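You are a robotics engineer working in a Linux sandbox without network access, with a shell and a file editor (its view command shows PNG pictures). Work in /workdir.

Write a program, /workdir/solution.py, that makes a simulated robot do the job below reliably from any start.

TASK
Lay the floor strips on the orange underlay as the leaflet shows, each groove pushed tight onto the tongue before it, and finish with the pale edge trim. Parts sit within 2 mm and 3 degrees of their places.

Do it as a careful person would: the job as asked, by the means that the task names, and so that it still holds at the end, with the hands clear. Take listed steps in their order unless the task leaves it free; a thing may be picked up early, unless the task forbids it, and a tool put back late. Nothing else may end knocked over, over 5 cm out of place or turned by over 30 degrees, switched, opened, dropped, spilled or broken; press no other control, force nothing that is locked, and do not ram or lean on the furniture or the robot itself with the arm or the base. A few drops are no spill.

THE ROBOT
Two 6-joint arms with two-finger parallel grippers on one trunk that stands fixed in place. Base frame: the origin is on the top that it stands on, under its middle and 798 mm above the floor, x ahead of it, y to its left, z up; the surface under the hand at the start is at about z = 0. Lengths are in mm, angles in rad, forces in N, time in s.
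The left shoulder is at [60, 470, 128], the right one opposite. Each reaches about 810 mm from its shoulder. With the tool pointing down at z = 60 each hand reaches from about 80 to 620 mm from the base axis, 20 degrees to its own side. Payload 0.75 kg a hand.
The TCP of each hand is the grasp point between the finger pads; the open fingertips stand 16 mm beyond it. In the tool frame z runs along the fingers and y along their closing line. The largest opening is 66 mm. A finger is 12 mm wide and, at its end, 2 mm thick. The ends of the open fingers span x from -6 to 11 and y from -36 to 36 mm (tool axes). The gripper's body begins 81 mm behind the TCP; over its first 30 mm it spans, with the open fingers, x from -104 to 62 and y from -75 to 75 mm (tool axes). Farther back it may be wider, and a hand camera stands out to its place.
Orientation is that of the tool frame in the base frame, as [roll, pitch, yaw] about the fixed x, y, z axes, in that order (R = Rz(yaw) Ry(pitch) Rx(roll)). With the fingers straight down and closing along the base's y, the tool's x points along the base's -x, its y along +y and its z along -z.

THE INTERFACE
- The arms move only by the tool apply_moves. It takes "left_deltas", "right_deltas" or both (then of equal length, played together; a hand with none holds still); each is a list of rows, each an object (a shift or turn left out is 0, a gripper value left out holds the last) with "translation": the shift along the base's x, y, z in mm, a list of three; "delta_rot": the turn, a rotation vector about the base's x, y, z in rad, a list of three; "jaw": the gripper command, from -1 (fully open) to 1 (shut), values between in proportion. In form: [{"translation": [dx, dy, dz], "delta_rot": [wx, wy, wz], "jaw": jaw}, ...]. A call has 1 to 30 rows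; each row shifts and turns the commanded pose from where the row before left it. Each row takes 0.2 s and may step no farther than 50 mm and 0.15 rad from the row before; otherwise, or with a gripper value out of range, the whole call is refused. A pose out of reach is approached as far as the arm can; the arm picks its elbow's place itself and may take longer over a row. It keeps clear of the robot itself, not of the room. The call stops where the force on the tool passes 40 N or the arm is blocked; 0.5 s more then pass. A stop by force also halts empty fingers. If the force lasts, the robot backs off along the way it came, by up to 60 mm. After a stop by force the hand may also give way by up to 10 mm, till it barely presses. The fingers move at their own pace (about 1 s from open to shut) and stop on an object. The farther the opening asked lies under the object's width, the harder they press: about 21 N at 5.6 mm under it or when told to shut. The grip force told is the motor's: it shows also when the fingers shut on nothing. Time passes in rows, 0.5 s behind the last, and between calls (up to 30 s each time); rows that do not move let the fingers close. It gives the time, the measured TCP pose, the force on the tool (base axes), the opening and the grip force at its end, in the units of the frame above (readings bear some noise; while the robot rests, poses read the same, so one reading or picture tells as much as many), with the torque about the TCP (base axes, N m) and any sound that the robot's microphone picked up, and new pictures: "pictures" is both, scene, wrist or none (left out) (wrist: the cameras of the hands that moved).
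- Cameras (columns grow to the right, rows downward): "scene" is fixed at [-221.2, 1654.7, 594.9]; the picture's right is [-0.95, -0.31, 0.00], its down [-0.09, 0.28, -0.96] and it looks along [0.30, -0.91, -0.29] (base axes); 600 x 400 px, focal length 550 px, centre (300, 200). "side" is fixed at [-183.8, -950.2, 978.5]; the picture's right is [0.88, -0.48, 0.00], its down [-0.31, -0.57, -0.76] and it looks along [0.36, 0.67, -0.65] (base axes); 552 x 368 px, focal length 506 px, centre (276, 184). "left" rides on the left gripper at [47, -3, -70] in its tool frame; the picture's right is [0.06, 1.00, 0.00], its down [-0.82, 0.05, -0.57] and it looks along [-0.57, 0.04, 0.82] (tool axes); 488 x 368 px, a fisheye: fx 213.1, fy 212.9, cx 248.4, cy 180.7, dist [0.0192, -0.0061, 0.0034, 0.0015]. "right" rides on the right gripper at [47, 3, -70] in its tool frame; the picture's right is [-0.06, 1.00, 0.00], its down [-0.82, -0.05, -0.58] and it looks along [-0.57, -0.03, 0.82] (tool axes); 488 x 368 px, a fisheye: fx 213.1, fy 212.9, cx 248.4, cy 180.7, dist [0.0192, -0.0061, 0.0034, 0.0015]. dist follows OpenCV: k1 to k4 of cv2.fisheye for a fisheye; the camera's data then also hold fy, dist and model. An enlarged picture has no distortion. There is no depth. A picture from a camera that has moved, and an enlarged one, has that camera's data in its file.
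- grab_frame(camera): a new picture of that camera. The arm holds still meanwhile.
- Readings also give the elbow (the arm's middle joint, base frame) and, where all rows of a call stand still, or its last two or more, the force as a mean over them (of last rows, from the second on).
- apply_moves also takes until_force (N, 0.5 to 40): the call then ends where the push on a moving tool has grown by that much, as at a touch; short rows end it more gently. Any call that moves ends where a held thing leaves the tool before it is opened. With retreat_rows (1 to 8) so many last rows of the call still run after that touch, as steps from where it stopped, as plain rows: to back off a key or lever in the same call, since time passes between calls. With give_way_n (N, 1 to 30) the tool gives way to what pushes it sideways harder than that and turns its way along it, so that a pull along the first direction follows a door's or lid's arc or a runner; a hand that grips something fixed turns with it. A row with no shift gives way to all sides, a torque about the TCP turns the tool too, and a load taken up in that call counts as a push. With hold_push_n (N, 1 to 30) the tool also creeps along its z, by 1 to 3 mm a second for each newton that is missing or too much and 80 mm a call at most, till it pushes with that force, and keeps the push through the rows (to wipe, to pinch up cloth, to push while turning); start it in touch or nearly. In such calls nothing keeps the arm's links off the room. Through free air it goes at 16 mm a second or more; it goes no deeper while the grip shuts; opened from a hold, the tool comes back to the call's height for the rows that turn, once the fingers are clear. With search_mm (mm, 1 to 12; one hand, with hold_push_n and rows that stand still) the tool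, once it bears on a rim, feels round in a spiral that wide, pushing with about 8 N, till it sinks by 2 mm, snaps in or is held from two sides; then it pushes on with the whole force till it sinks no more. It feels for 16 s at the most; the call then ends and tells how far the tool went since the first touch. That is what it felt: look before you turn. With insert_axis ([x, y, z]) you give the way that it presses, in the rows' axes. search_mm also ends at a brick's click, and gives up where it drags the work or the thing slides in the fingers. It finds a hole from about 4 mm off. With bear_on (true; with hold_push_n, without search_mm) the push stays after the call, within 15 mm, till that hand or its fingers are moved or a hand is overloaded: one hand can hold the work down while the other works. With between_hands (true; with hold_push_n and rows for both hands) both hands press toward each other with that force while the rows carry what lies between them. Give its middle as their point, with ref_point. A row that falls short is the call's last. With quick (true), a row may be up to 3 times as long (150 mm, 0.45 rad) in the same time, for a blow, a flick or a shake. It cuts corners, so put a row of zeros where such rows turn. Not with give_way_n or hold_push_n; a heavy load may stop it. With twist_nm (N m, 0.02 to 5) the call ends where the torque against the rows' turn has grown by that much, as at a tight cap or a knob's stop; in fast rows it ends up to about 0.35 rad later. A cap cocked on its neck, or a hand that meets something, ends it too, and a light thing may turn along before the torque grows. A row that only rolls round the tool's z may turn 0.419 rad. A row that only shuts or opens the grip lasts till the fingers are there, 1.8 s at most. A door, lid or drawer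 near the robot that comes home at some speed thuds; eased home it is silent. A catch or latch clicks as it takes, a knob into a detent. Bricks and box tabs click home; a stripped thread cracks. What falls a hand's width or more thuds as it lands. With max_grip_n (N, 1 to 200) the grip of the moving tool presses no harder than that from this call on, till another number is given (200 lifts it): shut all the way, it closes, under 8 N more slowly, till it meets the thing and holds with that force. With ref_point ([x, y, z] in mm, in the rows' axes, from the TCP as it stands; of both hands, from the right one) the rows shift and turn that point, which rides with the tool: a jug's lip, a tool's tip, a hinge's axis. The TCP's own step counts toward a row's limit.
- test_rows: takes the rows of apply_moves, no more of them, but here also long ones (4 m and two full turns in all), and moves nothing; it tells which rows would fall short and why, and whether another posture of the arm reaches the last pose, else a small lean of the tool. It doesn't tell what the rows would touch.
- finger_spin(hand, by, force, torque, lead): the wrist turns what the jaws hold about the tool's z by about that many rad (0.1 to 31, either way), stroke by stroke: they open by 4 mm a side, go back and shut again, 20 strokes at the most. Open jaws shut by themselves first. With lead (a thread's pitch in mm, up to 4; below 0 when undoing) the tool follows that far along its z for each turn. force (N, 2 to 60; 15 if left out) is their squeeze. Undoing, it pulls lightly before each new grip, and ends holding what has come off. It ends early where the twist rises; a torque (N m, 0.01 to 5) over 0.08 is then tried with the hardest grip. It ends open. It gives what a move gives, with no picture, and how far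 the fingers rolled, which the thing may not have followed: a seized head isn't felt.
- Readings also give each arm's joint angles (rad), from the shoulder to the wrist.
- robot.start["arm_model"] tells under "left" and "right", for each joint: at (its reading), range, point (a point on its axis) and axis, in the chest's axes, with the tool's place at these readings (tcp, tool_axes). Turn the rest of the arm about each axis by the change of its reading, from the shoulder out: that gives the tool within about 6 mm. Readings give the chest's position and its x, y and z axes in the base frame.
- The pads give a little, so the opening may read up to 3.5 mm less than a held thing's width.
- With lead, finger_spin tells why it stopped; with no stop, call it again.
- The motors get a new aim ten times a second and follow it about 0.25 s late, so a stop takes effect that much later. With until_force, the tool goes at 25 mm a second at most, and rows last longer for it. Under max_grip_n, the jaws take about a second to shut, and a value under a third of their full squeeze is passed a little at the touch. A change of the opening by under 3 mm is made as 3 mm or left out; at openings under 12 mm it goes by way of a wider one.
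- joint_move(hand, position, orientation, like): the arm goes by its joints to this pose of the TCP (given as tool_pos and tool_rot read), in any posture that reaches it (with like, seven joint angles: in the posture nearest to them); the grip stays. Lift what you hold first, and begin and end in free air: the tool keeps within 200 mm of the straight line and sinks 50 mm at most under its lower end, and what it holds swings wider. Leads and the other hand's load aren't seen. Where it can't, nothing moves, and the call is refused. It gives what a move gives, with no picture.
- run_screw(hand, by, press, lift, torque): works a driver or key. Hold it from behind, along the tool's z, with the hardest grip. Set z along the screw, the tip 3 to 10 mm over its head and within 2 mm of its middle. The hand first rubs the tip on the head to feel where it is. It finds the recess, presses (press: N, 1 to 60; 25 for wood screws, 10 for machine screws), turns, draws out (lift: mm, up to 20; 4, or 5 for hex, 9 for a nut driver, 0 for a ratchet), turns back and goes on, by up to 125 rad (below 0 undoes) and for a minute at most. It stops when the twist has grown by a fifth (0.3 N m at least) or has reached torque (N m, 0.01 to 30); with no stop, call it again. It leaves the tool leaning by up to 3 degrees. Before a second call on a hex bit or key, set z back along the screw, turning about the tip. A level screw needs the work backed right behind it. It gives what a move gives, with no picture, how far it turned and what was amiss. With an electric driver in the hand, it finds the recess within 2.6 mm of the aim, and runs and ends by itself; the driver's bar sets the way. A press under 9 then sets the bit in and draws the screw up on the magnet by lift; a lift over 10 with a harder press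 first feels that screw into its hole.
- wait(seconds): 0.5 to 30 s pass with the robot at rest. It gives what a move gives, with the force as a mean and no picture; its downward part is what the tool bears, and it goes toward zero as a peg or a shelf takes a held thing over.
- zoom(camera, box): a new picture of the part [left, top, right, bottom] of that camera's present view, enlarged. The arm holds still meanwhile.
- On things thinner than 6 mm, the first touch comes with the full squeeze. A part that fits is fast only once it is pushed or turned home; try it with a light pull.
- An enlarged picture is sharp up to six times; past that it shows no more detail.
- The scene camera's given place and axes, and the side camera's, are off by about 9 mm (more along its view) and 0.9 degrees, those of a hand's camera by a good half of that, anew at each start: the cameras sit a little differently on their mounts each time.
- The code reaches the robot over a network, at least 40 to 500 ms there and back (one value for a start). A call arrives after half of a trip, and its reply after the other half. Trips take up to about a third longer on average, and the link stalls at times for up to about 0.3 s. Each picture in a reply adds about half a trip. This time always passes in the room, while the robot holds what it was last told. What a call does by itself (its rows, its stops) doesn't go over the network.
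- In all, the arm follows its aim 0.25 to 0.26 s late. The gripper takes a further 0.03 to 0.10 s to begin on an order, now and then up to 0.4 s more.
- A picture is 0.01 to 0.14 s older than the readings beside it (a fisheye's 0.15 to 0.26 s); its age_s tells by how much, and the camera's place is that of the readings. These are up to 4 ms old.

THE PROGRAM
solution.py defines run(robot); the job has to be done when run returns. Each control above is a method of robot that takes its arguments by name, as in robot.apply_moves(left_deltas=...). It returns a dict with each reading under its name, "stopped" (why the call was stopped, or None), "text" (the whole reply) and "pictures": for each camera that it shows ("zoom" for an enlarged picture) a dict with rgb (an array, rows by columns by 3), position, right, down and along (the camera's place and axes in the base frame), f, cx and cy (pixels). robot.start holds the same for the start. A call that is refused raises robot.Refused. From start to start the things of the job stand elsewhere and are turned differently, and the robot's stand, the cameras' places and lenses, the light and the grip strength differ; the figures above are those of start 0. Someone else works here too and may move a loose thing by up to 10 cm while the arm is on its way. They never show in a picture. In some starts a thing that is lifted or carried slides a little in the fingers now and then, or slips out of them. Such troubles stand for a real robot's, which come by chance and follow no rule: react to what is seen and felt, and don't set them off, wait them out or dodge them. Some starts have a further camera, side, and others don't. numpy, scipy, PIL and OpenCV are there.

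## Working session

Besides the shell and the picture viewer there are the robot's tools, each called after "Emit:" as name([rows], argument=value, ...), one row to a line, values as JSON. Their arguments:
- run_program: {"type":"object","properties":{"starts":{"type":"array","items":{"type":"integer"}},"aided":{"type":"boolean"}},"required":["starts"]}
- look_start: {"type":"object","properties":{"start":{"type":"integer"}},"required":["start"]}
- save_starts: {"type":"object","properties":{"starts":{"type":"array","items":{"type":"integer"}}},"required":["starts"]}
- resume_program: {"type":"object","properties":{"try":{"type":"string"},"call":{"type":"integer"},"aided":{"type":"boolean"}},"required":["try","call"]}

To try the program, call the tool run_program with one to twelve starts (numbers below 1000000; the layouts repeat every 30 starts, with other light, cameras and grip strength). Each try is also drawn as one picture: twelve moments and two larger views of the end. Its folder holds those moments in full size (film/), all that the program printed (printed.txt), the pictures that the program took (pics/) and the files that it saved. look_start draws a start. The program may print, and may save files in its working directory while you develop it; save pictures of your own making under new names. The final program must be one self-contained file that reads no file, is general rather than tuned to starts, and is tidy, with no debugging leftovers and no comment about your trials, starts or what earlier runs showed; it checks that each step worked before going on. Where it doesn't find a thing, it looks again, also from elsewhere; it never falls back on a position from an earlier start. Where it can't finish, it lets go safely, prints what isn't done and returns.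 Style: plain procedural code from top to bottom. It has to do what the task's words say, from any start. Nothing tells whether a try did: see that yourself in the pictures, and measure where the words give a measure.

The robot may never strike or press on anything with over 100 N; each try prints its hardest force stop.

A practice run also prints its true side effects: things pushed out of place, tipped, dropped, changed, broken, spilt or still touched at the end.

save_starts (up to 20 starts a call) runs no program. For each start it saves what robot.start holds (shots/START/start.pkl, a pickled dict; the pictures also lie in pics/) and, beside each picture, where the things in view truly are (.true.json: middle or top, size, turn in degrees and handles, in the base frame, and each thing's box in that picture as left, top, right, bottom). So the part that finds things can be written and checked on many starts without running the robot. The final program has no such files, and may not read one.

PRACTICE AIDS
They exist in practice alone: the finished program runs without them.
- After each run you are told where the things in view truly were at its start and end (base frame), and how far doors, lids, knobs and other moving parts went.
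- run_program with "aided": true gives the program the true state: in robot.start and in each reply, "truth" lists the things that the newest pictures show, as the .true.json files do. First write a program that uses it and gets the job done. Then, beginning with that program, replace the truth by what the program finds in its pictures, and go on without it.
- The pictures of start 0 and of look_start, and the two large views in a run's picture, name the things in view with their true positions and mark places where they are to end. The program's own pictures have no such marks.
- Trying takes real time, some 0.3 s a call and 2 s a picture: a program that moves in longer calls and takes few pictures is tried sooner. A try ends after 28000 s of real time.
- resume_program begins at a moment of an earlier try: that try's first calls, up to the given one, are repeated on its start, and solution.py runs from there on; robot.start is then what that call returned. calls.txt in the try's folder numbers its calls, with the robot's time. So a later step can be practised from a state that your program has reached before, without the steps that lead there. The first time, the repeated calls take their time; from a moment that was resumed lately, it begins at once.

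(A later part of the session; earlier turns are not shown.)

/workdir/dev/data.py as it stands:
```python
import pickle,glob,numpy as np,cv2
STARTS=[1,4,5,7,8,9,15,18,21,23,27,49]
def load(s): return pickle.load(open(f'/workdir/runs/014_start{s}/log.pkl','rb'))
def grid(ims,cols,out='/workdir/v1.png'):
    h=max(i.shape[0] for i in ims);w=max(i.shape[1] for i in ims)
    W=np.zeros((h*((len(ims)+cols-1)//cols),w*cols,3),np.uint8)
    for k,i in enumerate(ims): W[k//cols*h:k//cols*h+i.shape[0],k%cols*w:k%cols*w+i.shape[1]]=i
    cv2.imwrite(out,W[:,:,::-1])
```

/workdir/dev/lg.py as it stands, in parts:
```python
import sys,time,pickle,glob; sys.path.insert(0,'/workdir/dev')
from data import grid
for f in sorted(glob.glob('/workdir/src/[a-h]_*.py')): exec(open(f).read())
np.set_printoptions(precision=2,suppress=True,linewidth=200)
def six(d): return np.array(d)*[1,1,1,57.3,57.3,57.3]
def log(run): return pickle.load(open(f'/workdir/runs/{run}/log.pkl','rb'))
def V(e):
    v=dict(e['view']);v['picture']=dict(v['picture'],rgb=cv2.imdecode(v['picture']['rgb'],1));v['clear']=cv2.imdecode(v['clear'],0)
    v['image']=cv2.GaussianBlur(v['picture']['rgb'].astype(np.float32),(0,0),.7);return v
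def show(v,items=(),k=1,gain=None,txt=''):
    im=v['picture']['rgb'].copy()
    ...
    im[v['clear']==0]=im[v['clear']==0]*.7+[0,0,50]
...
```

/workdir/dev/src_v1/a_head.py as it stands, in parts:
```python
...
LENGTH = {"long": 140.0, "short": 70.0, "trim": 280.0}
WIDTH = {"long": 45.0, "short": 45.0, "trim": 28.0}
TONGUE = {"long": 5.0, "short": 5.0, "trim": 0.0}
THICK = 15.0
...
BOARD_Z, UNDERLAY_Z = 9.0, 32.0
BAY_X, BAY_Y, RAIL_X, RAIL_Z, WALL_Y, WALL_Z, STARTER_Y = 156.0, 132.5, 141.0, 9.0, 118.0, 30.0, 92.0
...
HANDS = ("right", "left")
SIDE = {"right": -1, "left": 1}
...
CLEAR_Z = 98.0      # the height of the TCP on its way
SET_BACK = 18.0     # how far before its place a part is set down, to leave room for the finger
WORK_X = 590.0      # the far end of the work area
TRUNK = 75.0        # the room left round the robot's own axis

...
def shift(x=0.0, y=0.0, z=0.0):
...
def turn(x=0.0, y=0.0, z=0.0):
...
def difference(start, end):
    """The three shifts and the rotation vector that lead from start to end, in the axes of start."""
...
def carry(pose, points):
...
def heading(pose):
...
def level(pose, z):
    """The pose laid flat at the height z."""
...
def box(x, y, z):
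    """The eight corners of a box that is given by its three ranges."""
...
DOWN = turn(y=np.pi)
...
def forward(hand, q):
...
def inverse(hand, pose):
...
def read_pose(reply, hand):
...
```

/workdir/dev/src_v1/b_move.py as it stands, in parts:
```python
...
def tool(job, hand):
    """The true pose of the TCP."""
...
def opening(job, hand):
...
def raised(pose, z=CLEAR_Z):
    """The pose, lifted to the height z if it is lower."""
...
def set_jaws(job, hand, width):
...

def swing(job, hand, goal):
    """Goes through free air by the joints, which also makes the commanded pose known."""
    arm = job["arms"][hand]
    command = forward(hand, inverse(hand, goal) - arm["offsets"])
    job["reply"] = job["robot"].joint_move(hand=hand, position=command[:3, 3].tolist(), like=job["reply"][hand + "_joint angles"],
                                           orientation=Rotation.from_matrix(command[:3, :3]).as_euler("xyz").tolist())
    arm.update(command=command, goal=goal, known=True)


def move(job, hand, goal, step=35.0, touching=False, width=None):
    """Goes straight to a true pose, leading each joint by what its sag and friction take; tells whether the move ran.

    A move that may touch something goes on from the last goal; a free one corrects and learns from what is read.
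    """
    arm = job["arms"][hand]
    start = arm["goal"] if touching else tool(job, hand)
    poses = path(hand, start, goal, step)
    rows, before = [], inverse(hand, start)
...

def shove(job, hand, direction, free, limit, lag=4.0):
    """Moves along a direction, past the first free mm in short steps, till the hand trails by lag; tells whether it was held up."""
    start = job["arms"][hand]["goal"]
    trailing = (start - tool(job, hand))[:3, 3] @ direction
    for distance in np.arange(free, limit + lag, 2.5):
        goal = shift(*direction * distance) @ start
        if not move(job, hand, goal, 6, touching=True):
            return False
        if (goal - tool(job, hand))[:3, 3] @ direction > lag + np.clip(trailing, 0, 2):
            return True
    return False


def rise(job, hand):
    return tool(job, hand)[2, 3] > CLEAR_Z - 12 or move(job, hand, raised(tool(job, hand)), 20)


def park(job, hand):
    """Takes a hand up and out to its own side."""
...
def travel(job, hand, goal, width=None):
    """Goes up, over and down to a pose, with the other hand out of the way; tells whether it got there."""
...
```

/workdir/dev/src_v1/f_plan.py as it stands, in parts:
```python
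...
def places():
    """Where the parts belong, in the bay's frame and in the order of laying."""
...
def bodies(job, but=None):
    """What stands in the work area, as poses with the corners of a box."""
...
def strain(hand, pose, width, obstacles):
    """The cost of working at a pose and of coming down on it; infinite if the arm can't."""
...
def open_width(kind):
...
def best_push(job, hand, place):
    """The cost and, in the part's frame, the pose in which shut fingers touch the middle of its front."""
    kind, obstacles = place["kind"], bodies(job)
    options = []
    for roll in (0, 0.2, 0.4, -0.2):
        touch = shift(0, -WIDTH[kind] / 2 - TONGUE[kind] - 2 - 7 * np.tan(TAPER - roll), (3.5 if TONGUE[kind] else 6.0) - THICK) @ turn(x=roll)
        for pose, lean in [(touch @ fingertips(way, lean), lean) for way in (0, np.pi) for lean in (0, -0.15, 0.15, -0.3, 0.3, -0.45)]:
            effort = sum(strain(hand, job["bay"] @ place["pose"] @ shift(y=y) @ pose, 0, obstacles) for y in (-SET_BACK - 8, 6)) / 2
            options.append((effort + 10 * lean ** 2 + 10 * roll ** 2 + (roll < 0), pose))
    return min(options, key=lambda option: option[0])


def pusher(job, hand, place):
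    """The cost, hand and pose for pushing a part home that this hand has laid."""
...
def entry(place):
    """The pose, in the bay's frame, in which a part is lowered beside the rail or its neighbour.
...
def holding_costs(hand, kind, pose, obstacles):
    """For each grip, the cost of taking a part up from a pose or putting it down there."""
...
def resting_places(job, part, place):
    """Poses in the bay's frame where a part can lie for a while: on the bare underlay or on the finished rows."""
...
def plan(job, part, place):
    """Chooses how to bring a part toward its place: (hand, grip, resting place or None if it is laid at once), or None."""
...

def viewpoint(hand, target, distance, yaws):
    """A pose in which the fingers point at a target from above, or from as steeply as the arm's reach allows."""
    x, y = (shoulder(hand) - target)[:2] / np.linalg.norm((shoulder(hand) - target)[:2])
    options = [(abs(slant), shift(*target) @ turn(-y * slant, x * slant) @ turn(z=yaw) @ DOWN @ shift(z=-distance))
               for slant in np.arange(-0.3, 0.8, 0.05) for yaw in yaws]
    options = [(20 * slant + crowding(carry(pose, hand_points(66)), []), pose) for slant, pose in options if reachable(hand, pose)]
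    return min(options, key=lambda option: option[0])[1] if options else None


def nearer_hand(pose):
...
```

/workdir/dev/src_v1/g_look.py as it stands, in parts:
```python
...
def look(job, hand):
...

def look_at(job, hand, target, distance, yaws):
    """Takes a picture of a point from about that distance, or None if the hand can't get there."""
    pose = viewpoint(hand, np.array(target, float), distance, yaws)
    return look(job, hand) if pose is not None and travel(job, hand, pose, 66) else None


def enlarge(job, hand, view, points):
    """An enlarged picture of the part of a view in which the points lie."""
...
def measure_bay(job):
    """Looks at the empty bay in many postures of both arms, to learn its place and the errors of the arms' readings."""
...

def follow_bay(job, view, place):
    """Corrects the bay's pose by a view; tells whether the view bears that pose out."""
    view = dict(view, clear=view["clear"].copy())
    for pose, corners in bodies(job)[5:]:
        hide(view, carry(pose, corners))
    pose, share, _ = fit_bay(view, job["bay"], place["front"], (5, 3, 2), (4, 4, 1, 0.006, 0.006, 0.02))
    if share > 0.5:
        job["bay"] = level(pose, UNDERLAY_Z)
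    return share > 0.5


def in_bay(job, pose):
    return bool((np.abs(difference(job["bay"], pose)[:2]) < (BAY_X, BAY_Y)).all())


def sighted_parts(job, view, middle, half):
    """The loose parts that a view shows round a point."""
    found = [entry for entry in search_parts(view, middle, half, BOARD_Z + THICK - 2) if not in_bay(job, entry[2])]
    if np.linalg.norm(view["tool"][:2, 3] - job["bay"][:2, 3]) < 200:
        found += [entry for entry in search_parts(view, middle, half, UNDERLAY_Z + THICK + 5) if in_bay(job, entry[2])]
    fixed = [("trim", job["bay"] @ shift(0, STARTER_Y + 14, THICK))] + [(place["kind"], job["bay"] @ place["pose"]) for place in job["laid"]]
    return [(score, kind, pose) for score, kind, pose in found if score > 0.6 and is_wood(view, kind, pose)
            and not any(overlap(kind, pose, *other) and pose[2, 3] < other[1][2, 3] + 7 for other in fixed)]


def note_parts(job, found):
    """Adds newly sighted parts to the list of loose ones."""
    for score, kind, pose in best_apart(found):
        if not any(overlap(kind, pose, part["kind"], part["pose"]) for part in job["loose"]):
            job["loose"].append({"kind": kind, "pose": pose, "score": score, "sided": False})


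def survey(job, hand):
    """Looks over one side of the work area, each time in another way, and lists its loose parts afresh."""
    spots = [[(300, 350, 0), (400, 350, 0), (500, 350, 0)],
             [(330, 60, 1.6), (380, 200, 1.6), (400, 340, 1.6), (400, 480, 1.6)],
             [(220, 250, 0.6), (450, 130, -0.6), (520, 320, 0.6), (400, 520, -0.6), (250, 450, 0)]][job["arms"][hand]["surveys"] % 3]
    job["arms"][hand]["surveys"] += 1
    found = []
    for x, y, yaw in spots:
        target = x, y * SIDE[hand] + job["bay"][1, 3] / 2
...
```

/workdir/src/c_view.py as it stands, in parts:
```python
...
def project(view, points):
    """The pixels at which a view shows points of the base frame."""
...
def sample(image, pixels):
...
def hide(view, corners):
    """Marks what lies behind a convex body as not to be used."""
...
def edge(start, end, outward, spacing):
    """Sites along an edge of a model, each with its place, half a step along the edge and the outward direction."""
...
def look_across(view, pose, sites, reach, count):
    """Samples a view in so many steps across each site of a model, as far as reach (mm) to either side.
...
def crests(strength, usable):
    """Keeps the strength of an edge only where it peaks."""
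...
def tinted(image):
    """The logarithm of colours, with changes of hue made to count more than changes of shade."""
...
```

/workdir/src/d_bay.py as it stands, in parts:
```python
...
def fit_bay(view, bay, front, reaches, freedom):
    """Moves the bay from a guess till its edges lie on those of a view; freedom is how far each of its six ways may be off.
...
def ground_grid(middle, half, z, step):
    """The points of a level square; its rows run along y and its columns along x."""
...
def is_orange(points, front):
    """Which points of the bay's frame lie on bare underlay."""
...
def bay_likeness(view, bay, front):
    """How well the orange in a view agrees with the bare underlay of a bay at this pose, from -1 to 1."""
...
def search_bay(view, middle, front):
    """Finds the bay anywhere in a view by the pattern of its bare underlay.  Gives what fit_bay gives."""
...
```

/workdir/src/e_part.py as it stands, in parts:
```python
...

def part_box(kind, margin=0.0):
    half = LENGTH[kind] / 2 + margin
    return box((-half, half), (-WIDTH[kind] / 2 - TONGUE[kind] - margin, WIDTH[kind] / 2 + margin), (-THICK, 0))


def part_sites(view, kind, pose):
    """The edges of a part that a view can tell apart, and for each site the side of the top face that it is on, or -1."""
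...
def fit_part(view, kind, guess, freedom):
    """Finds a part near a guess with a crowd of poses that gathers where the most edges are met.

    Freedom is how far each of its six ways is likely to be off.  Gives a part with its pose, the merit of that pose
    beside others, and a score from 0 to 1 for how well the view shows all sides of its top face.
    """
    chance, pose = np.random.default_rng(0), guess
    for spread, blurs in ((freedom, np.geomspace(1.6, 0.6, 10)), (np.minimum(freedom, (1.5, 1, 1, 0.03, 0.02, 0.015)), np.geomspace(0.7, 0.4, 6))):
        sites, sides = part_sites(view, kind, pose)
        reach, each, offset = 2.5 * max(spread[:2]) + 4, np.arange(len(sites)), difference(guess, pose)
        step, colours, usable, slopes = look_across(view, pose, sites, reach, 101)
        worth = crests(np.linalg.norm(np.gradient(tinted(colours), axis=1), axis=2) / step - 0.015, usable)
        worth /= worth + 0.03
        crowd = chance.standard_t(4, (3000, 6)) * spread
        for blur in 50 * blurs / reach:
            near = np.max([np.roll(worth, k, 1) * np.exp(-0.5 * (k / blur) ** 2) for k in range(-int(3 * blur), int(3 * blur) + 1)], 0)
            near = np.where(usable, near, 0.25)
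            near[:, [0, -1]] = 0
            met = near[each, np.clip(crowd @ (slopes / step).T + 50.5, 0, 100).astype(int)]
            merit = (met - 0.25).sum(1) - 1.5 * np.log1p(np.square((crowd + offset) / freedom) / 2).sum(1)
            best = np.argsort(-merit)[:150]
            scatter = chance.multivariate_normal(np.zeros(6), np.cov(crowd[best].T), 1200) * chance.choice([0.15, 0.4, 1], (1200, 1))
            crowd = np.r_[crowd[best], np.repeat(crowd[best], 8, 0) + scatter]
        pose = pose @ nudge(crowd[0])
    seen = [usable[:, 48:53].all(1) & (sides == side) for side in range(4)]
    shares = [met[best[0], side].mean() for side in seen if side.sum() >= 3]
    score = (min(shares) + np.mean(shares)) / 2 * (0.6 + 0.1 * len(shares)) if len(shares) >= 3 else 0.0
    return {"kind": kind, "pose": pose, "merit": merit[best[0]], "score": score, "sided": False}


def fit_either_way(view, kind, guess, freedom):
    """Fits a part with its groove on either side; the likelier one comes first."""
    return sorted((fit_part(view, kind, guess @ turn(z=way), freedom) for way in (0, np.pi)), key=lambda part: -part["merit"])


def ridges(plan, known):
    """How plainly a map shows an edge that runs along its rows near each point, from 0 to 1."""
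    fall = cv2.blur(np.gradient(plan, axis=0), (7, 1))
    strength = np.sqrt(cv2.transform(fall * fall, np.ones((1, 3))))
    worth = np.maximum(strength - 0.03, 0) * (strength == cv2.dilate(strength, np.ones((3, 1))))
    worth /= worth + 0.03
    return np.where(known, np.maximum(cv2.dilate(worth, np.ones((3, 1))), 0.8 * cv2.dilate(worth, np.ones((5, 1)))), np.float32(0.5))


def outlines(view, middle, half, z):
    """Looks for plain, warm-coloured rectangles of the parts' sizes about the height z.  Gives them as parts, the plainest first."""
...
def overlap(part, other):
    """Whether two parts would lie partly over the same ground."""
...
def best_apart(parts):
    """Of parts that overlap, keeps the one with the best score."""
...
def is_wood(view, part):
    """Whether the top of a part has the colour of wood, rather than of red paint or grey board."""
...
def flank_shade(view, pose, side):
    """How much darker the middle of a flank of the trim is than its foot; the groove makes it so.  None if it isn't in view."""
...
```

```bash
cd /workdir && python3 - <<'E'
s=open('src/e_part.py').read()
s=s.replace('''    Freedom is how far each of its six ways is likely to be off.  Gives a part with its pose, the merit of that pose
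    beside others, and a score from 0 to 1 for how well the view shows all sides of its top face.
''','''    Freedom is how far each of its six ways is likely to be off.  Gives a part with its pose, the merit of that pose
    beside others, a score from 0 to 1 for how well the view shows its whole outline, and whether enough of that
    outline was met to pin the part down.
''')
a=s.index('    seen = [usable[:, 48:53]');b=s.index('def fit_either_way')
s=s[:a]+'''    seen = [usable[:, 48:53].all(1) & (sides == side) for side in range(4)]
    shares = np.array([met[best[0], side].mean() if side.sum() >= 3 else 0.4 for side in seen])
    return {"kind": kind, "pose": pose, "merit": merit[best[0]], "score": (shares.min() + shares.mean()) / 2,
            "pinned": bool(shares[2:].min() > 0.45 and shares[:2].max() >= 0.4), "sided": False}


'''+s[b:]
s=s.replace('''def ridges(''','''def fit_leaning(view, kind, guess):
    """Fits a part that may lean on something."""
    tilts = (0.3, 0), (-0.3, 0), (0, 0.2), (0, -0.2), (0, 0.45), (0, -0.45)
    return max((fit_either_way(view, kind, guess @ turn(*tilt), (4, 4, 6, 0.1, 0.08, 0.05))[0] for tilt in tilts), key=lambda part: part["score"])


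def ridges(''')
s=s.rstrip()+'''


def seam_width(view, pose, kind):
    """How far apart the outermost plain edges lie at the back of a part; a tight seam shows as a hairline."""
    sites = np.array(edge((-25, WIDTH[kind] / 2, 0), (25, WIDTH[kind] / 2, 0), (0, 1, 0), 10))
    step, colours, usable, slopes = look_across(view, pose, sites, 6, 101)
    strength = crests(np.linalg.norm(np.gradient(tinted(colours), axis=1), axis=2) / step, usable)
    plain = strength >= np.maximum(0.3 * strength.max(1, keepdims=True), 0.04)
    return float(np.median([np.ptp(np.flatnonzero(row)) * size if row.any() else 0.0 for row, size in zip(plain, step[:, 0] / slopes[:, 1])]))


'''
s=s.replace('''def part_box(''','''LYING = (3, 3, 5, 0.025, 0.04, 0.03)    # how far the pose of a part may be off a rough sighting
KNOWN = (2, 2.5, 2.5, 0.02, 0.02, 0.025)    # and off a close one


def part_box(''',1)
open('src/e_part.py','w').write(s)

s=open('src/b_move.py').read()
a=s.index('def swing');b=s.index('def move(')
s=s[:a]+'''def swing(job, hand, goal):
    """Goes through free air by the joints, which also makes the commanded pose known; tells whether the arm could."""
    arm = job["arms"][hand]
    command = forward(hand, inverse(hand, goal) - arm["offsets"])
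    try:
        job["reply"] = job["robot"].joint_move(hand=hand, position=command[:3, 3].tolist(), like=job["reply"][hand + "_joint angles"],
                                               orientation=Rotation.from_matrix(command[:3, :3]).as_euler("xyz").tolist())
    except job["robot"].Refused:
        return False
    arm.update(command=command, goal=goal, known=True)
    return True


'''+s[b:]
a=s.index('def shove');b=s.index('def rise')
s=s[:a]+'''def settle(job, hand, goal, step=15.0):
    """Goes to a pose and, if the hand comes to rest well off it, once more; tells whether the moves ran."""
    if not move(job, hand, goal, step):
        return False
    return np.linalg.norm((goal - tool(job, hand))[:3, 3]) < 2 or move(job, hand, goal, step)


def shove(job, hand, direction, free, limit, lag):
    """Moves along a direction, past the first free mm in short steps, till the hand falls behind by lag; tells whether it did."""
    start, least = job["arms"][hand]["goal"], 1.5
    for distance in np.arange(free, limit + lag, 2.0):
        goal = shift(*direction * distance) @ start
        if not move(job, hand, goal, 6, touching=True):
            return False
        behind = (goal - tool(job, hand))[:3, 3] @ direction
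        if behind > least + lag:
            return True
        least = np.clip(behind, 0, least)
    return False


'''+s[b:]
s=s.replace('''    rise(job, hand)
    swing(job, hand, shift(270, 400 * SIDE[hand], 220) @ DOWN)
''','''    aside = shift(270, 400 * SIDE[hand], 220) @ DOWN
    rise(job, hand)
    if not swing(job, hand, aside):
        move(job, hand, aside)
''')
open('src/b_move.py','w').write(s)

s=open('src/f_plan.py').read()
s=s.replace('''def viewpoint(hand, target, distance, yaws):
    """A pose in which the fingers point at a target from above, or from as steeply as the arm's reach allows."""''','''def viewpoint(hand, target, distance, yaws, back):
    """A pose in which the fingers point down at a target, as steeply as the arm's reach allows, drawn back toward the camera."""''').replace('@ DOWN @ shift(z=-distance))\n               for slant','@ DOWN @ shift(back, 0, -distance))\n               for slant')
s=s.replace('(3.5 if TONGUE[kind] else 6.0)','(4.0 if TONGUE[kind] else 6.0)')
open('src/f_plan.py','w').write(s)

s=open('src/g_look.py').read()
s=s.replace('''def look_at(job, hand, target, distance, yaws):''','''def look_at(job, hand, target, distance, yaws, back=0.0):''').replace('distance, yaws)\n    return look','distance, yaws, back)\n    return look')
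s=s[:s.index('def follow_bay')]+'''def follow_bay(job, view, place):
    """Corrects the bay's pose by a view, also if the bay has been moved; tells whether the view shows it well enough."""
    view = dict(view, clear=view["clear"].copy())
    for pose, corners in bodies(job)[5:]:
        hide(view, carry(pose, corners))
    pose, share, _ = fit_bay(view, job["bay"], place["front"], (5, 3, 2), (4, 4, 1, 0.006, 0.006, 0.02))
    if share < 0.5:
        pose, share, _ = search_bay(view, job["bay"][:2, 3], place["front"])
        if share < 0.65 or bay_likeness(view, pose, place["front"]) < 0.6:
            return False
    job["bay"] = level(pose, UNDERLAY_Z)
    return True


def in_bay(job, pose):
    return bool((np.abs(difference(job["bay"], pose)[:2]) < (BAY_X, BAY_Y)).all())


def apart(pose, other):
    return np.linalg.norm((pose - other)[:2, 3])


def may_be_loose(job, part):
    """Whether a sighting can be a loose part: it is neither sunk in the bay nor a piece of the bay or of the laid floor."""
    frame = [shift(side * (RAIL_X + BAY_X) / 2, 0, 99) @ turn(z=np.pi / 2) for side in (-1, 1)] + [shift(0, (WALL_Y + BAY_Y) / 2, 99)]
    fixed = [{"kind": "trim", "pose": pose} for pose in frame + [shift(0, (STARTER_Y + WALL_Y) / 2, THICK)]] + job["laid"]
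    local = dict(part, pose=np.linalg.inv(job["bay"]) @ part["pose"])
    if in_bay(job, part["pose"]) and local["pose"][2, 3] < THICK - 8:
        return False
    return not any(overlap(local, other) and abs(np.sin(heading(local["pose"]) - heading(other["pose"]))) < 0.06
                   and local["pose"][2, 3] < other["pose"][2, 3] + 8 for other in fixed)


def sighted_parts(job, view, middle, half, heights, sought=None):
    """The loose parts that a view shows round a point, at about these heights; one of the kind sought may also lean."""
    found, doubtful = [], []
    for z in heights:
        for outline in outlines(view, middle, half, z):
            if may_be_loose(job, outline) and is_wood(view, outline):
                found.append(fit_either_way(view, outline["kind"], outline["pose"], LYING)[0])
                if outline["kind"] == sought and found[-1]["score"] < 0.68 and np.linalg.norm(outline["pose"][:2, 3] - middle) < 115:
                    doubtful.append(outline)
    found += [fit_leaning(view, sought, outline["pose"]) for outline in sorted(doubtful, key=lambda part: -part["score"])[:6]]
    return [part for part in found if part["score"] > 0.48 and may_be_loose(job, part)]


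def note_parts(job, found):
    """Enters sighted parts in the list of loose ones, unless they were seen better before."""
    job["loose"] = best_apart(job["loose"] + found)


def forget(job, part):
    job["loose"] = [other for other in job["loose"] if other is not part]


def survey(job, hand):
    """Looks over one side of the work area, each time in another way, and lists its loose parts afresh."""
    rounds = job["arms"][hand]["surveys"]
    spots = [[(300, 350, 0), (400, 350, 0), (500, 350, 0)],
             [(330, 60, 1.6), (380, 200, 1.6), (400, 340, 1.6), (400, 480, 1.6)],
             [(220, 250, 0.6), (450, 130, -0.6), (520, 320, 0.6), (400, 520, -0.6), (250, 450, 0), (330, 30, 0)]][rounds % 3]
    job["arms"][hand]["surveys"] += 1
    found = []
    for x, y, yaw in spots:
        target = np.array([x, y * SIDE[hand] + job["bay"][1, 3] / 2])
        view = look_at(job, hand, (*target, BOARD_Z), 235, [yaw * -SIDE[hand]])
        found += sighted_parts(job, view, target, 300, HEIGHTS if rounds else HEIGHTS[:1]) if view else []
    job["loose"] = [part for part in job["loose"] if nearer_hand(part["pose"]) != hand]
    note_parts(job, found)


def tongue_side(job, hand, view, part):
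    """Turns a strip's frame so that its tongue is where an enlarged picture shows it; tells whether that is plain."""
    close = enlarge(job, hand, view, carry(part["pose"], box((-42, 42), (-42, 42), (0,))))
    rough = fit_either_way(view, part["kind"], part["pose"], KNOWN)
    best, other = sorted((fit_part(close, part["kind"], fit["pose"], (1, 2.5, 3, 0.02, 0.02, 0.02)) for fit in rough), key=lambda fit: -fit["merit"])
    part["pose"] = best["pose"]
    return best["merit"] > other["merit"] + 2


def flank_view(job, part, side):
    """An enlarged picture of one flank of the trim, with the trim's pose in it, or None if no hand gets there."""
    above = level(part["pose"], max(part["pose"][2, 3] + 70, CLEAR_Z))
    poses = [above @ shift(x, side * y) @ turn(z=way) @ DOWN @ shift(-35) for y in (125, 90) for x in (0, -60, 60) for way in (0, np.pi, -side * np.pi / 2)]
    for hand in sorted(HANDS, key=lambda hand: hand != nearer_hand(part["pose"])):
        for pose in poses:
            if strain(hand, pose, 66, []) < 3 and travel(job, hand, pose, 66):
                view = look(job, hand)
                pose = fit_part(view, "trim", part["pose"], KNOWN)["pose"]
                close = enlarge(job, hand, view, carry(pose, box((-45, 45), (-25, 25), (-20, 5))))
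                return close, fit_part(close, "trim", pose, (0.1, 1.5, 1.5, 0.005, 0.01, 0.01))["pose"]
    return None


def groove_side(job, part):
    """Turns the trim's frame so that its groove is where its flanks show it; tells whether that is plain."""
    shades = []
    for side in (1, -1):
        seen = flank_view(job, part, side)
        shade = flank_shade(*seen, side) if seen else None
        shades.append(0.07 if shade is None else shade)
    part["pose"] = part["pose"] @ turn(z=np.pi * (shades[1] > shades[0]))
    return abs(shades[0] - shades[1]) > 0.06 and max(shades) > 0.05


def examine(job, part):
    """Finds a part again from close by and sees which side has the groove; tells whether its pose and side are known."""
    kind, misses = part["kind"], 0
    for aside in (0, 18, -18, 0, 18, -18):
        hand, yaw = nearer_hand(part["pose"]), heading(part["pose"]) + 1.1 * misses
        distance = 170 if misses else 120 if kind == "trim" else 75
        view = look_at(job, hand, carry(part["pose"], (0, aside, 0)), distance, [yaw, yaw + np.pi], max(LENGTH[kind] - 130, 0) / 2)
        forget(job, part)
        found = sighted_parts(job, view, part["pose"][:2, 3], 220, HEIGHTS if misses else [part["pose"][2, 3]], kind) if view else []
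        found += [fit for fit in fit_either_way(view, kind, part["pose"], LYING) if fit["score"] > 0.5] if view else []
        same = [fit for fit in best_apart(found) if fit["kind"] == kind and apart(fit["pose"], part["pose"]) < 125
                and not any(other["kind"] == kind and apart(fit["pose"], other["pose"]) < 16 for other in job["loose"])]
        if not same:
            note_parts(job, [fit for fit in found if fit["score"] > 0.65])
            misses += 1
            if misses > 3 or any(overlap(part, fit) and fit["score"] > 0.7 for fit in found if part["score"] > 0):
                return False
            continue
        fit = min(same, key=lambda fit: apart(fit["pose"], part["pose"]) - 100 * fit["score"])
        centred, misses = apart(fit["pose"], part["pose"]) < 22 and overlap(fit, part) and not misses, 0
        part.update(fit, score=1.0)
        note_parts(job, [part] + [fit for fit in found if fit["score"] > 0.65])
        if centred and (groove_side(job, part) if kind == "trim" else tongue_side(job, hand, view, part)):
            part["sided"] = True
            return True
    return False


def seam_gap(job, hand, place, part):
    """Looks at a part in its row and updates its pose.  Gives how wide the seam behind it is, or None if it isn't there."""
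    kind, yaw = place["kind"], heading(job["bay"])
    for aside in (12, -12):
        view = look_at(job, hand, carry(job["bay"] @ place["pose"], (0, aside, 0)), 70, [yaw, yaw + np.pi])
        if not view:
            continue
        follow_bay(job, view, dict(place, front=place["front"] - WIDTH[kind] * (kind != "trim")))
        home = job["bay"] @ place["pose"]
        fit = max((fit_part(view, kind, home @ shift(y=y), (1.5, 3, 1.5, 0.01, 0.01, 0.02)) for y in (0, -9, -SET_BACK)), key=lambda fit: fit["merit"])
        if fit["pinned"]:
            part["pose"], gap = fit["pose"], -difference(home, fit["pose"])[1]
            if gap > 3:
                return gap
            return max(seam_width(enlarge(job, hand, view, carry(home, box((-35, 35), (-15, 45), (0,)))), fit["pose"], kind) - 0.8, 0.0)
    return None


'''
open('src/g_look.py','w').write(s)

s=open('src/a_head.py').read()
s=s.replace('''TRUNK = 75.0 ''','''HEIGHTS = (22.0, 38.0, 50.0, 62.0)  # where the top of a loose part may be: on the board, on another part, in the bay, on the rows
TRUNK = 75.0 ''')
open('src/a_head.py','w').write(s)
E
cat > src/h_work.py <<'E'
# ---------------------------------------------------------------- handling a part

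def holds(job, hand, kind):
    return WIDTH[kind] - 8 < opening(job, hand) < WIDTH[kind] + TONGUE[kind] + 4


def pick(job, hand, part, grip):
    """Takes a part up.  Gives the pose of the TCP in the part's frame, or None if the hand is empty."""
    kind = part["kind"]
    if not travel(job, hand, shift(z=THICK + 12) @ part["pose"] @ grip, open_width(kind)):
        return None
    fit = fit_part(look(job, hand), kind, part["pose"], np.multiply(KNOWN, (0.3 if kind == "trim" else 1, 1, 1, 1, 1, 1)))
    if not fit["pinned"] or np.abs(difference(part["pose"], fit["pose"])[:3]).max() > 9:
        return None
    goal = fit["pose"] @ grip
    if abs(difference(tool(job, hand), goal)[1]) > 2.5:
        settle(job, hand, shift(z=THICK + 6) @ goal)
    if not move(job, hand, goal, 8) or tool(job, hand)[2, 3] > goal[2, 3] + 6:
        return None
    if tool(job, hand)[2, 3] > goal[2, 3] + 1.5:
        move(job, hand, shift(z=goal[2, 3] - tool(job, hand)[2, 3]) @ goal, touching=True)
    set_jaws(job, hand, 0)
    if not holds(job, hand, kind):
        set_jaws(job, hand, open_width(kind))
        return None
    x, _, z, _, pitch, _ = difference(fit["pose"], tool(job, hand) @ np.linalg.inv(grip))
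    return shift(x, 0, z) @ turn(y=pitch) @ grip


def hover(job, hand, place, grip, target):
    """Carries the part to above a pose in the bay, and looks how it sits in the fingers and where the bay is.

    Gives the grip as it now is, or None if the part is gone.
    """
    kind = place["kind"]
    for _ in range(2):
        arrived = travel(job, hand, raised(job["bay"] @ target @ grip))
        if not holds(job, hand, kind):
            return None
        if arrived:
            break
    view, fits = look(job, hand), []
    for angle in (0, -0.15, 0.15, -0.3, 0.3, -0.45, 0.45):
        pivot = view["tool"] @ shift(z=8) @ turn(y=angle) @ shift(z=-8)
        fits.append(fit_part(view, kind, pivot @ np.linalg.inv(grip), (3, 1, 2.5, 0.015, 0.04, 0.015)))
        fits[-1]["merit"] -= 2.5 * (angle != 0)
    fit = max(fits, key=lambda fit: fit["merit"])
    hide(view, carry(fit["pose"], part_box(kind, 2)))
    follow_bay(job, view, place)
    return np.linalg.inv(fit["pose"]) @ view["tool"] if fit["pinned"] else grip


def release(job, hand, kind):
    """Lets go of a part and lifts the hand off it."""
    set_jaws(job, hand, open_width(kind) - 4)
    move(job, hand, shift(z=30) @ tool(job, hand), 12)


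def rest(job, hand, place, grip, spot):
    """Puts the held part down on a resting place.  Gives the pose in which it was left, or None if it fell."""
    grip = hover(job, hand, place, grip, spot)
    if grip is None:
        return None
    goal = job["bay"] @ spot @ grip
    if move(job, hand, shift(z=12) @ goal, 15):
        move(job, hand, shift(z=-1.5) @ goal, 5, touching=True)
    if not holds(job, hand, place["kind"]):
        return None
    pose = level(tool(job, hand) @ np.linalg.inv(grip), UNDERLAY_Z + spot[2, 3])
    release(job, hand, place["kind"])
    return pose


def insert(job, hand, place, grip):
    """Lowers the held part into its row and slides it up to the rail or its neighbour; tells whether it lies flat there."""
    home, goal = job["bay"] @ place["pose"], job["bay"] @ entry(place) @ grip
    if strain(hand, goal, open_width(place["kind"]) - 5, bodies(job)) > 25:
        return False
    if not (settle(job, hand, shift(z=18) @ goal) and move(job, hand, goal, 6) and tool(job, hand)[2, 3] < goal[2, 3] + 4):
        return False
    if not (holds(job, hand, place["kind"]) and shove(job, hand, -home[:3, 0], 4, 18, 3.2)):
        return False
    pressed = difference(home, job["arms"][hand]["goal"] @ np.linalg.inv(grip))[0]
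    move(job, hand, home @ shift(pressed + 1, -SET_BACK, -2.5) @ grip, 4, touching=True)
    x, _, z, _, _, _ = difference(home, tool(job, hand) @ np.linalg.inv(grip))
    return holds(job, hand, place["kind"]) and z < 4 and abs(x) < 8


def bring(job, hand, part, place, grip, spot):
    """Takes the held part to its row or, if told so or if it won't go in, to a resting place, and lets go of it.

    Updates the part's pose; tells whether it was left in its row.
    """
    kind = part["kind"]
    for _ in range(3 * (spot is None)):
        seen = hover(job, hand, place, grip, entry(place))
        if seen is None:
            break
        grip = seen
        if insert(job, hand, place, grip):
            release(job, hand, kind)
            part["pose"] = job["bay"] @ place["pose"] @ shift(-1, -SET_BACK)
            return True
    if spot is None and holds(job, hand, kind):
        spot = min(resting_places(job, part, place), key=lambda spot: strain(hand, job["bay"] @ spot @ grip, open_width(kind), bodies(job)))
    pose = rest(job, hand, place, grip, spot) if holds(job, hand, kind) else None
    if pose is None:
        pose = tool(job, hand) @ np.linalg.inv(grip)
        part.update(pose=level(pose, (UNDERLAY_Z if in_bay(job, pose) else BOARD_Z) + THICK), sided=False, score=0.0)
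    else:
        part["pose"] = pose
    return False


def lies_in_row(job, hand, place, part):
    """Looks whether a part that was just let go lies flat before its place."""
    move(job, hand, raised(tool(job, hand)), width=66)
    fit = fit_part(look(job, hand), part["kind"], part["pose"], (2.5, 3, 2, 0.015, 0.03, 0.04))
    x, y, z, _, pitch, yaw = difference(job["bay"] @ place["pose"], fit["pose"])
    part.update(pose=fit["pose"], sided=False)
    return fit["pinned"] and abs(x) < 5 and abs(y + SET_BACK) < 9 and z + abs(pitch) * LENGTH[part["kind"]] / 2 < 7 and abs(yaw) < 0.12


def push_home(job, hand, place, part):
    """Pushes a part's groove onto the tongue before it with the shut fingers, harder each time, till the seam is tight.

    Gives the gap that is left, or None if the part is no longer in its row.
    """
    _, hand, touch = pusher(job, hand, place)
    gap = -difference(job["bay"] @ place["pose"], part["pose"])[1]
    for lag in (3.2, 4.5, 6.0):
        start = job["bay"] @ place["pose"] @ shift(y=-gap - 8) @ touch
        if travel(job, hand, shift(z=22) @ start, 0) and settle(job, hand, start, 8):
            shove(job, hand, job["bay"][:3, 1], gap + 4, gap + 18, lag)
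            move(job, hand, shift(*-6 * job["bay"][:3, 1]) @ tool(job, hand))
        gap = seam_gap(job, hand, place, part)
        if gap is None or gap < TIGHT:
            break
    return gap


def next_part(job, kind, doubts):
    """The loose part of a kind to take next, or None.  One in the bay goes first, and one that gave trouble last."""
    def cost(part):
        ease = min(holding_costs(hand, kind, part["pose"], bodies(job, part)).min() for hand in HANDS)
        trouble = sum(apart(part["pose"], pose) < 20 for pose in doubts)
        return np.inf if trouble > 3 else min(ease, 40) + 25 * trouble - 20 * (part["score"] or 5) - 100 * in_bay(job, part["pose"])

    stock = [part for part in job["loose"] if part["kind"] == kind and cost(part) < np.inf]
    return min(stock, key=cost, default=None)


def lay(job, place):
    """Fetches a part of the right kind and lays it in a place.  Gives the gap that is left behind it, or None if it isn't laid."""
    doubts = []
    for _ in range(20):
        part = next_part(job, place["kind"], doubts)
        if part is None:
            doubts = doubts[::2]
            survey(job, min(HANDS, key=lambda hand: job["arms"][hand]["surveys"]))
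            continue
        route = plan(job, part, place) if part["sided"] or examine(job, part) else None
        grip = pick(job, route[0], part, route[1]) if route else None
        if grip is None:
            doubts.append(part["pose"])
            part["sided"] = False
            continue
        hand, _, spot = route
        forget(job, part)
        if bring(job, hand, part, place, grip, spot) and lies_in_row(job, hand, place, part):
            gap = push_home(job, hand, place, part)
            if gap is not None and gap < 3:
                return gap
        job["loose"].append(part)
    return None


def run(robot):
    job = {"robot": robot, "reply": robot.start, "bay": None, "loose": [], "laid": [], "arms": {}}
    for hand in HANDS:
        job["arms"][hand] = {"hand": hand, "offsets": np.zeros(6), "mount_error": np.eye(4), "lead": np.zeros((2, 6)), "surveys": 0,
                             "command": read_pose(robot.start, hand), "goal": read_pose(robot.start, hand), "known": False, "parked": False}
    if measure_bay(job):
        for hand in HANDS[::-1]:
            survey(job, hand)
        for place in places():
            gap = lay(job, place)
            if gap is None:
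                break
            if gap >= TIGHT:
                print(f"Not done: the seam behind the {place['kind']} part of row {place['row']} is still {gap:.1f} mm wide.")
            job["laid"].append(place)
    else:
        print("Not done: the sample bay was not found.")
    for hand in HANDS:
        park(job, hand)
    for place in places()[len(job["laid"]):]:
        print(f"Not done: the {place['kind']} part of row {place['row']} is not in its place.")
E
sed -i 's/^WORK_X = 590.0 /TIGHT = 0.7         # the widest gap that counts as a tight seam\nWORK_X = 590.0 /' src/a_head.py
cat > dev/t13.py <<'E'
from lg import *
ims=[]
for r,ts in (('015_start2',None),('015_start4',None)):
    for e in log(r):
        if e['tag'] in('examine',) and np.linalg.norm(V(e)['tool'][:2,3]-e['bay'][:2,3])<170 and len(ims)<16:
            v=V(e);job=dict(bay=e['bay'],laid=places()[:e['laid']],loose=[]);t0=time.time()
            f=best_apart(sighted_parts(job,v,v['tool'][:2,3],220,HEIGHTS,places()[e['laid']]['kind']))
            ims.append(show(v,[(p['pose'],part_sites(v,p['kind'],p['pose'])[0],(0,255,255)) for p in f],1,.8,txt='%.0f %.0fs '%(e['t'],time.time()-t0)+' '.join('%s%.2f/%d/%d'%(p['kind'][0],p['score'],p['pose'][2,3],np.degrees(np.arccos(p['pose'][2,2]))) for p in f)))
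grid(ims,4)
E
cd dev && time python3 t13.py
```

```text
real	0m38.465s
user	0m58.983s
sys	0m0.128s
```

View /workdir/v1.png

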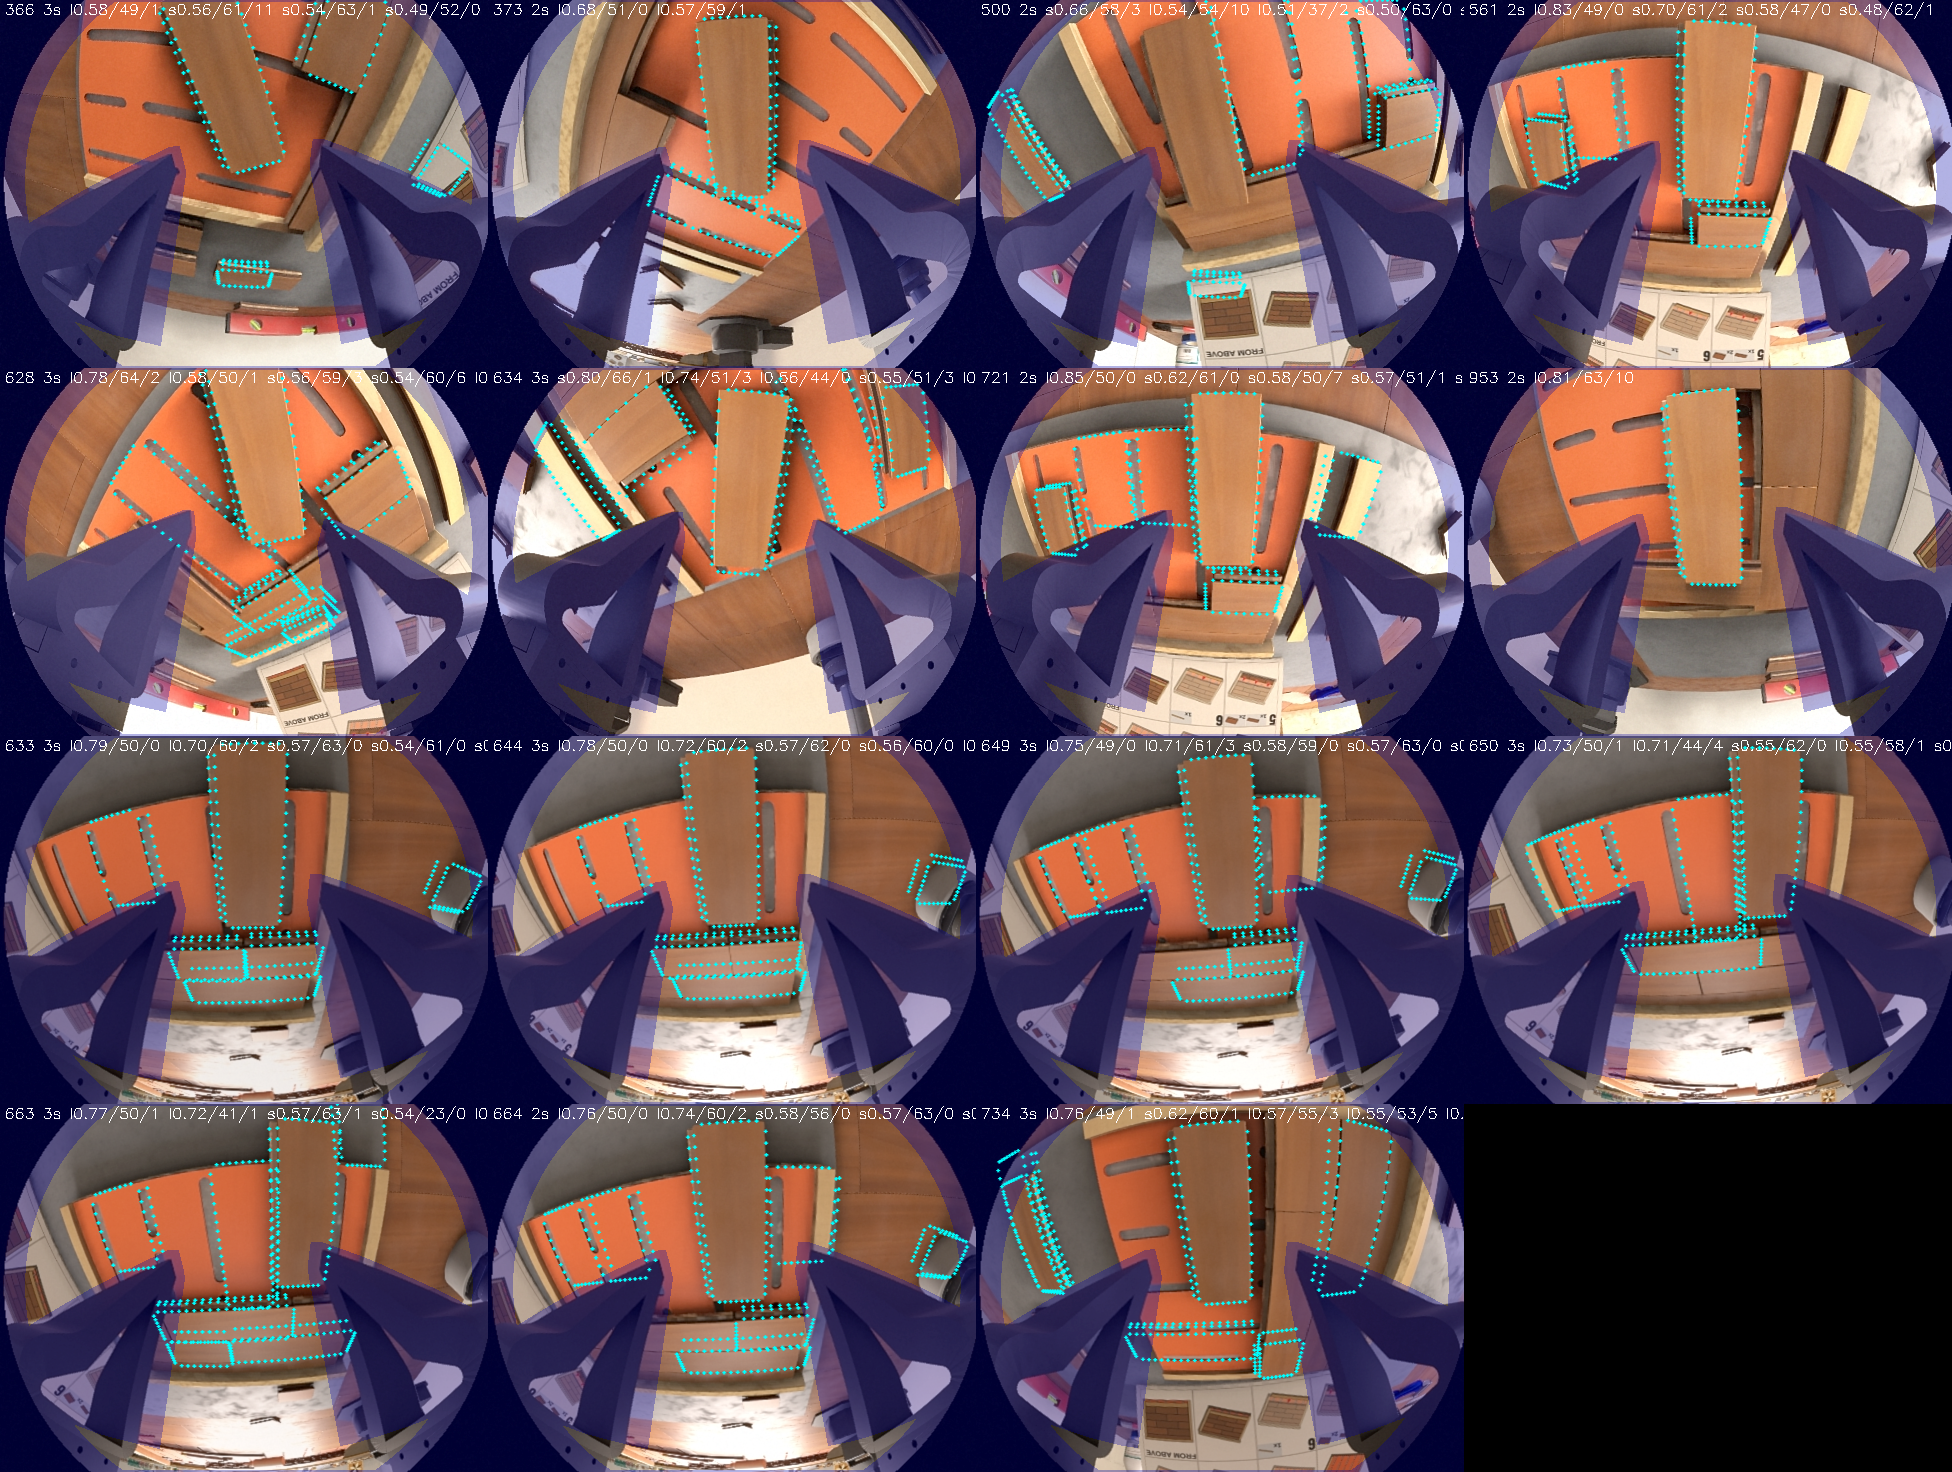

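```bash
cd /workdir/dev && cat > t14.py <<'E'
from lg import *
def hue(v,P):
    px=project(v,P.reshape(-1,3));ok=sample(v['clear'],px)>0
    c=np.log(sample(v['image'],px)[ok]+12);return np.c_[c[:,0]-c[:,1],c[:,1]-c[:,2]]
for r in sorted(glob.glob('/workdir/runs/01[56]_*')):
    L=log(r.split('/')[-1])
    for h in HANDS:
        O=[];S=[]
        for e in L:
            if e.get('hand')!=h: continue
            if e['tag']=='measure_bay':
                g=ground_grid((0,0),130,0,7);O.append(np.median(hue(V(e),carry(e['bay'],g[is_orange(g,80)])),0))
            if e['tag']=='tongue': S.append(np.median(hue(V(e),carry(e['pose'],ground_grid((0,0),15,0,3))),0))
        O=np.array(O);S=np.array(S)
        if len(S): print(r[-2:],h[0],'orange rg',O[:,0].min().round(2),O[:,0].max().round(2),'ratio',(O[:,1]/O[:,0]).min().round(2),(O[:,1]/O[:,0]).max().round(2),'| strip rg',S[:,0].min().round(2),S[:,0].max().round(2),'ratio',(S[:,1]/S[:,0]).min().round(2),(S[:,1]/S[:,0]).max().round(2))
E
python3 t14.py
```

```text
t2 r orange rg 0.66 0.77 ratio 0.69 0.76 | strip rg 0.4 0.46 ratio 1.01 1.16
t2 l orange rg 0.53 0.65 ratio 0.82 0.88 | strip rg 0.43 0.44 ratio 1.12 1.17
t4 r orange rg 0.8 0.81 ratio 0.66 0.7 | strip rg 0.43 0.75 ratio 0.62 1.01
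t4 l orange rg 0.8 0.81 ratio 0.67 0.68 | strip rg 0.43 0.46 ratio 0.96 0.96
31 r orange rg 0.53 0.66 ratio 0.59 0.8 | strip rg 0.31 0.37 ratio 1.08 1.2
31 l orange rg 0.7 0.76 ratio 0.65 0.77 | strip rg 0.4 0.41 ratio 1.07 1.16
35 r orange rg 0.58 0.63 ratio 0.7 0.81 | strip rg 0.45 0.48 ratio 0.94 1.04
35 l orange rg 0.57 0.61 ratio 0.74 0.78 | strip rg 0.4 0.43 ratio 1.07 1.24
37 r orange rg 0.59 0.65 ratio 0.75 0.8 | strip rg 0.4 0.43 ratio 1.1 1.17
37 l orange rg 0.57 0.64 ratio 0.75 0.87 | strip rg 0.36 0.42 ratio 1.11 1.24
38 r orange rg 0.66 0.71 ratio 0.71 0.85 | strip rg 0.39 0.44 ratio 1.07 1.18
38 l orange rg 0.64 0.73 ratio 0.78 0.85 | strip rg 0.34 0.44 ratio 1.1 1.42
39 r orange rg 0.47 0.64 ratio 0.66 0.78 | strip rg 0.44 0.47 ratio 0.87 0.94
39 l orange rg 0.54 0.6 ratio 0.71 0.74 | strip rg 0.38 0.41 ratio 0.96 1.06
40 r orange rg 0.73 0.78 ratio 0.53 0.64 | strip rg 0.41 0.43 ratio 0.81 0.88
40 l orange rg 0.71 0.74 ratio 0.69 0.73 | strip rg 0.34 0.4 ratio 0.96 1.05
42 r orange rg 0.74 0.78 ratio 0.62 0.71 | strip rg 0.4 0.44 ratio 0.96 1.05
42 l orange rg 0.68 0.75 ratio 0.65 0.76 | strip rg 0.4 0.45 ratio 0.92 1.03
45 r orange rg 0.69 0.73 ratio 0.7 0.77 | strip rg 0.39 0.43 ratio 0.99 1.08
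45 l orange rg 0.72 0.74 ratio 0.73 0.76 | strip rg 0.35 0.41 ratio 0.95 1.13
48 r orange rg 0.76 0.81 ratio 0.62 0.71 | strip rg 0.43 0.47 ratio 0.94 1.02
48 l orange rg 0.71 0.75 ratio 0.71 0.77 | strip rg 0.39 0.43 ratio 0.98 1.1
53 r orange rg 0.63 0.72 ratio 0.57 0.73 | strip rg 0.37 0.41 ratio 1.02 1.08
53 l orange rg 0.65 0.69 ratio 0.68 0.77 | strip rg 0.35 0.37 ratio 1.0 1.23
```

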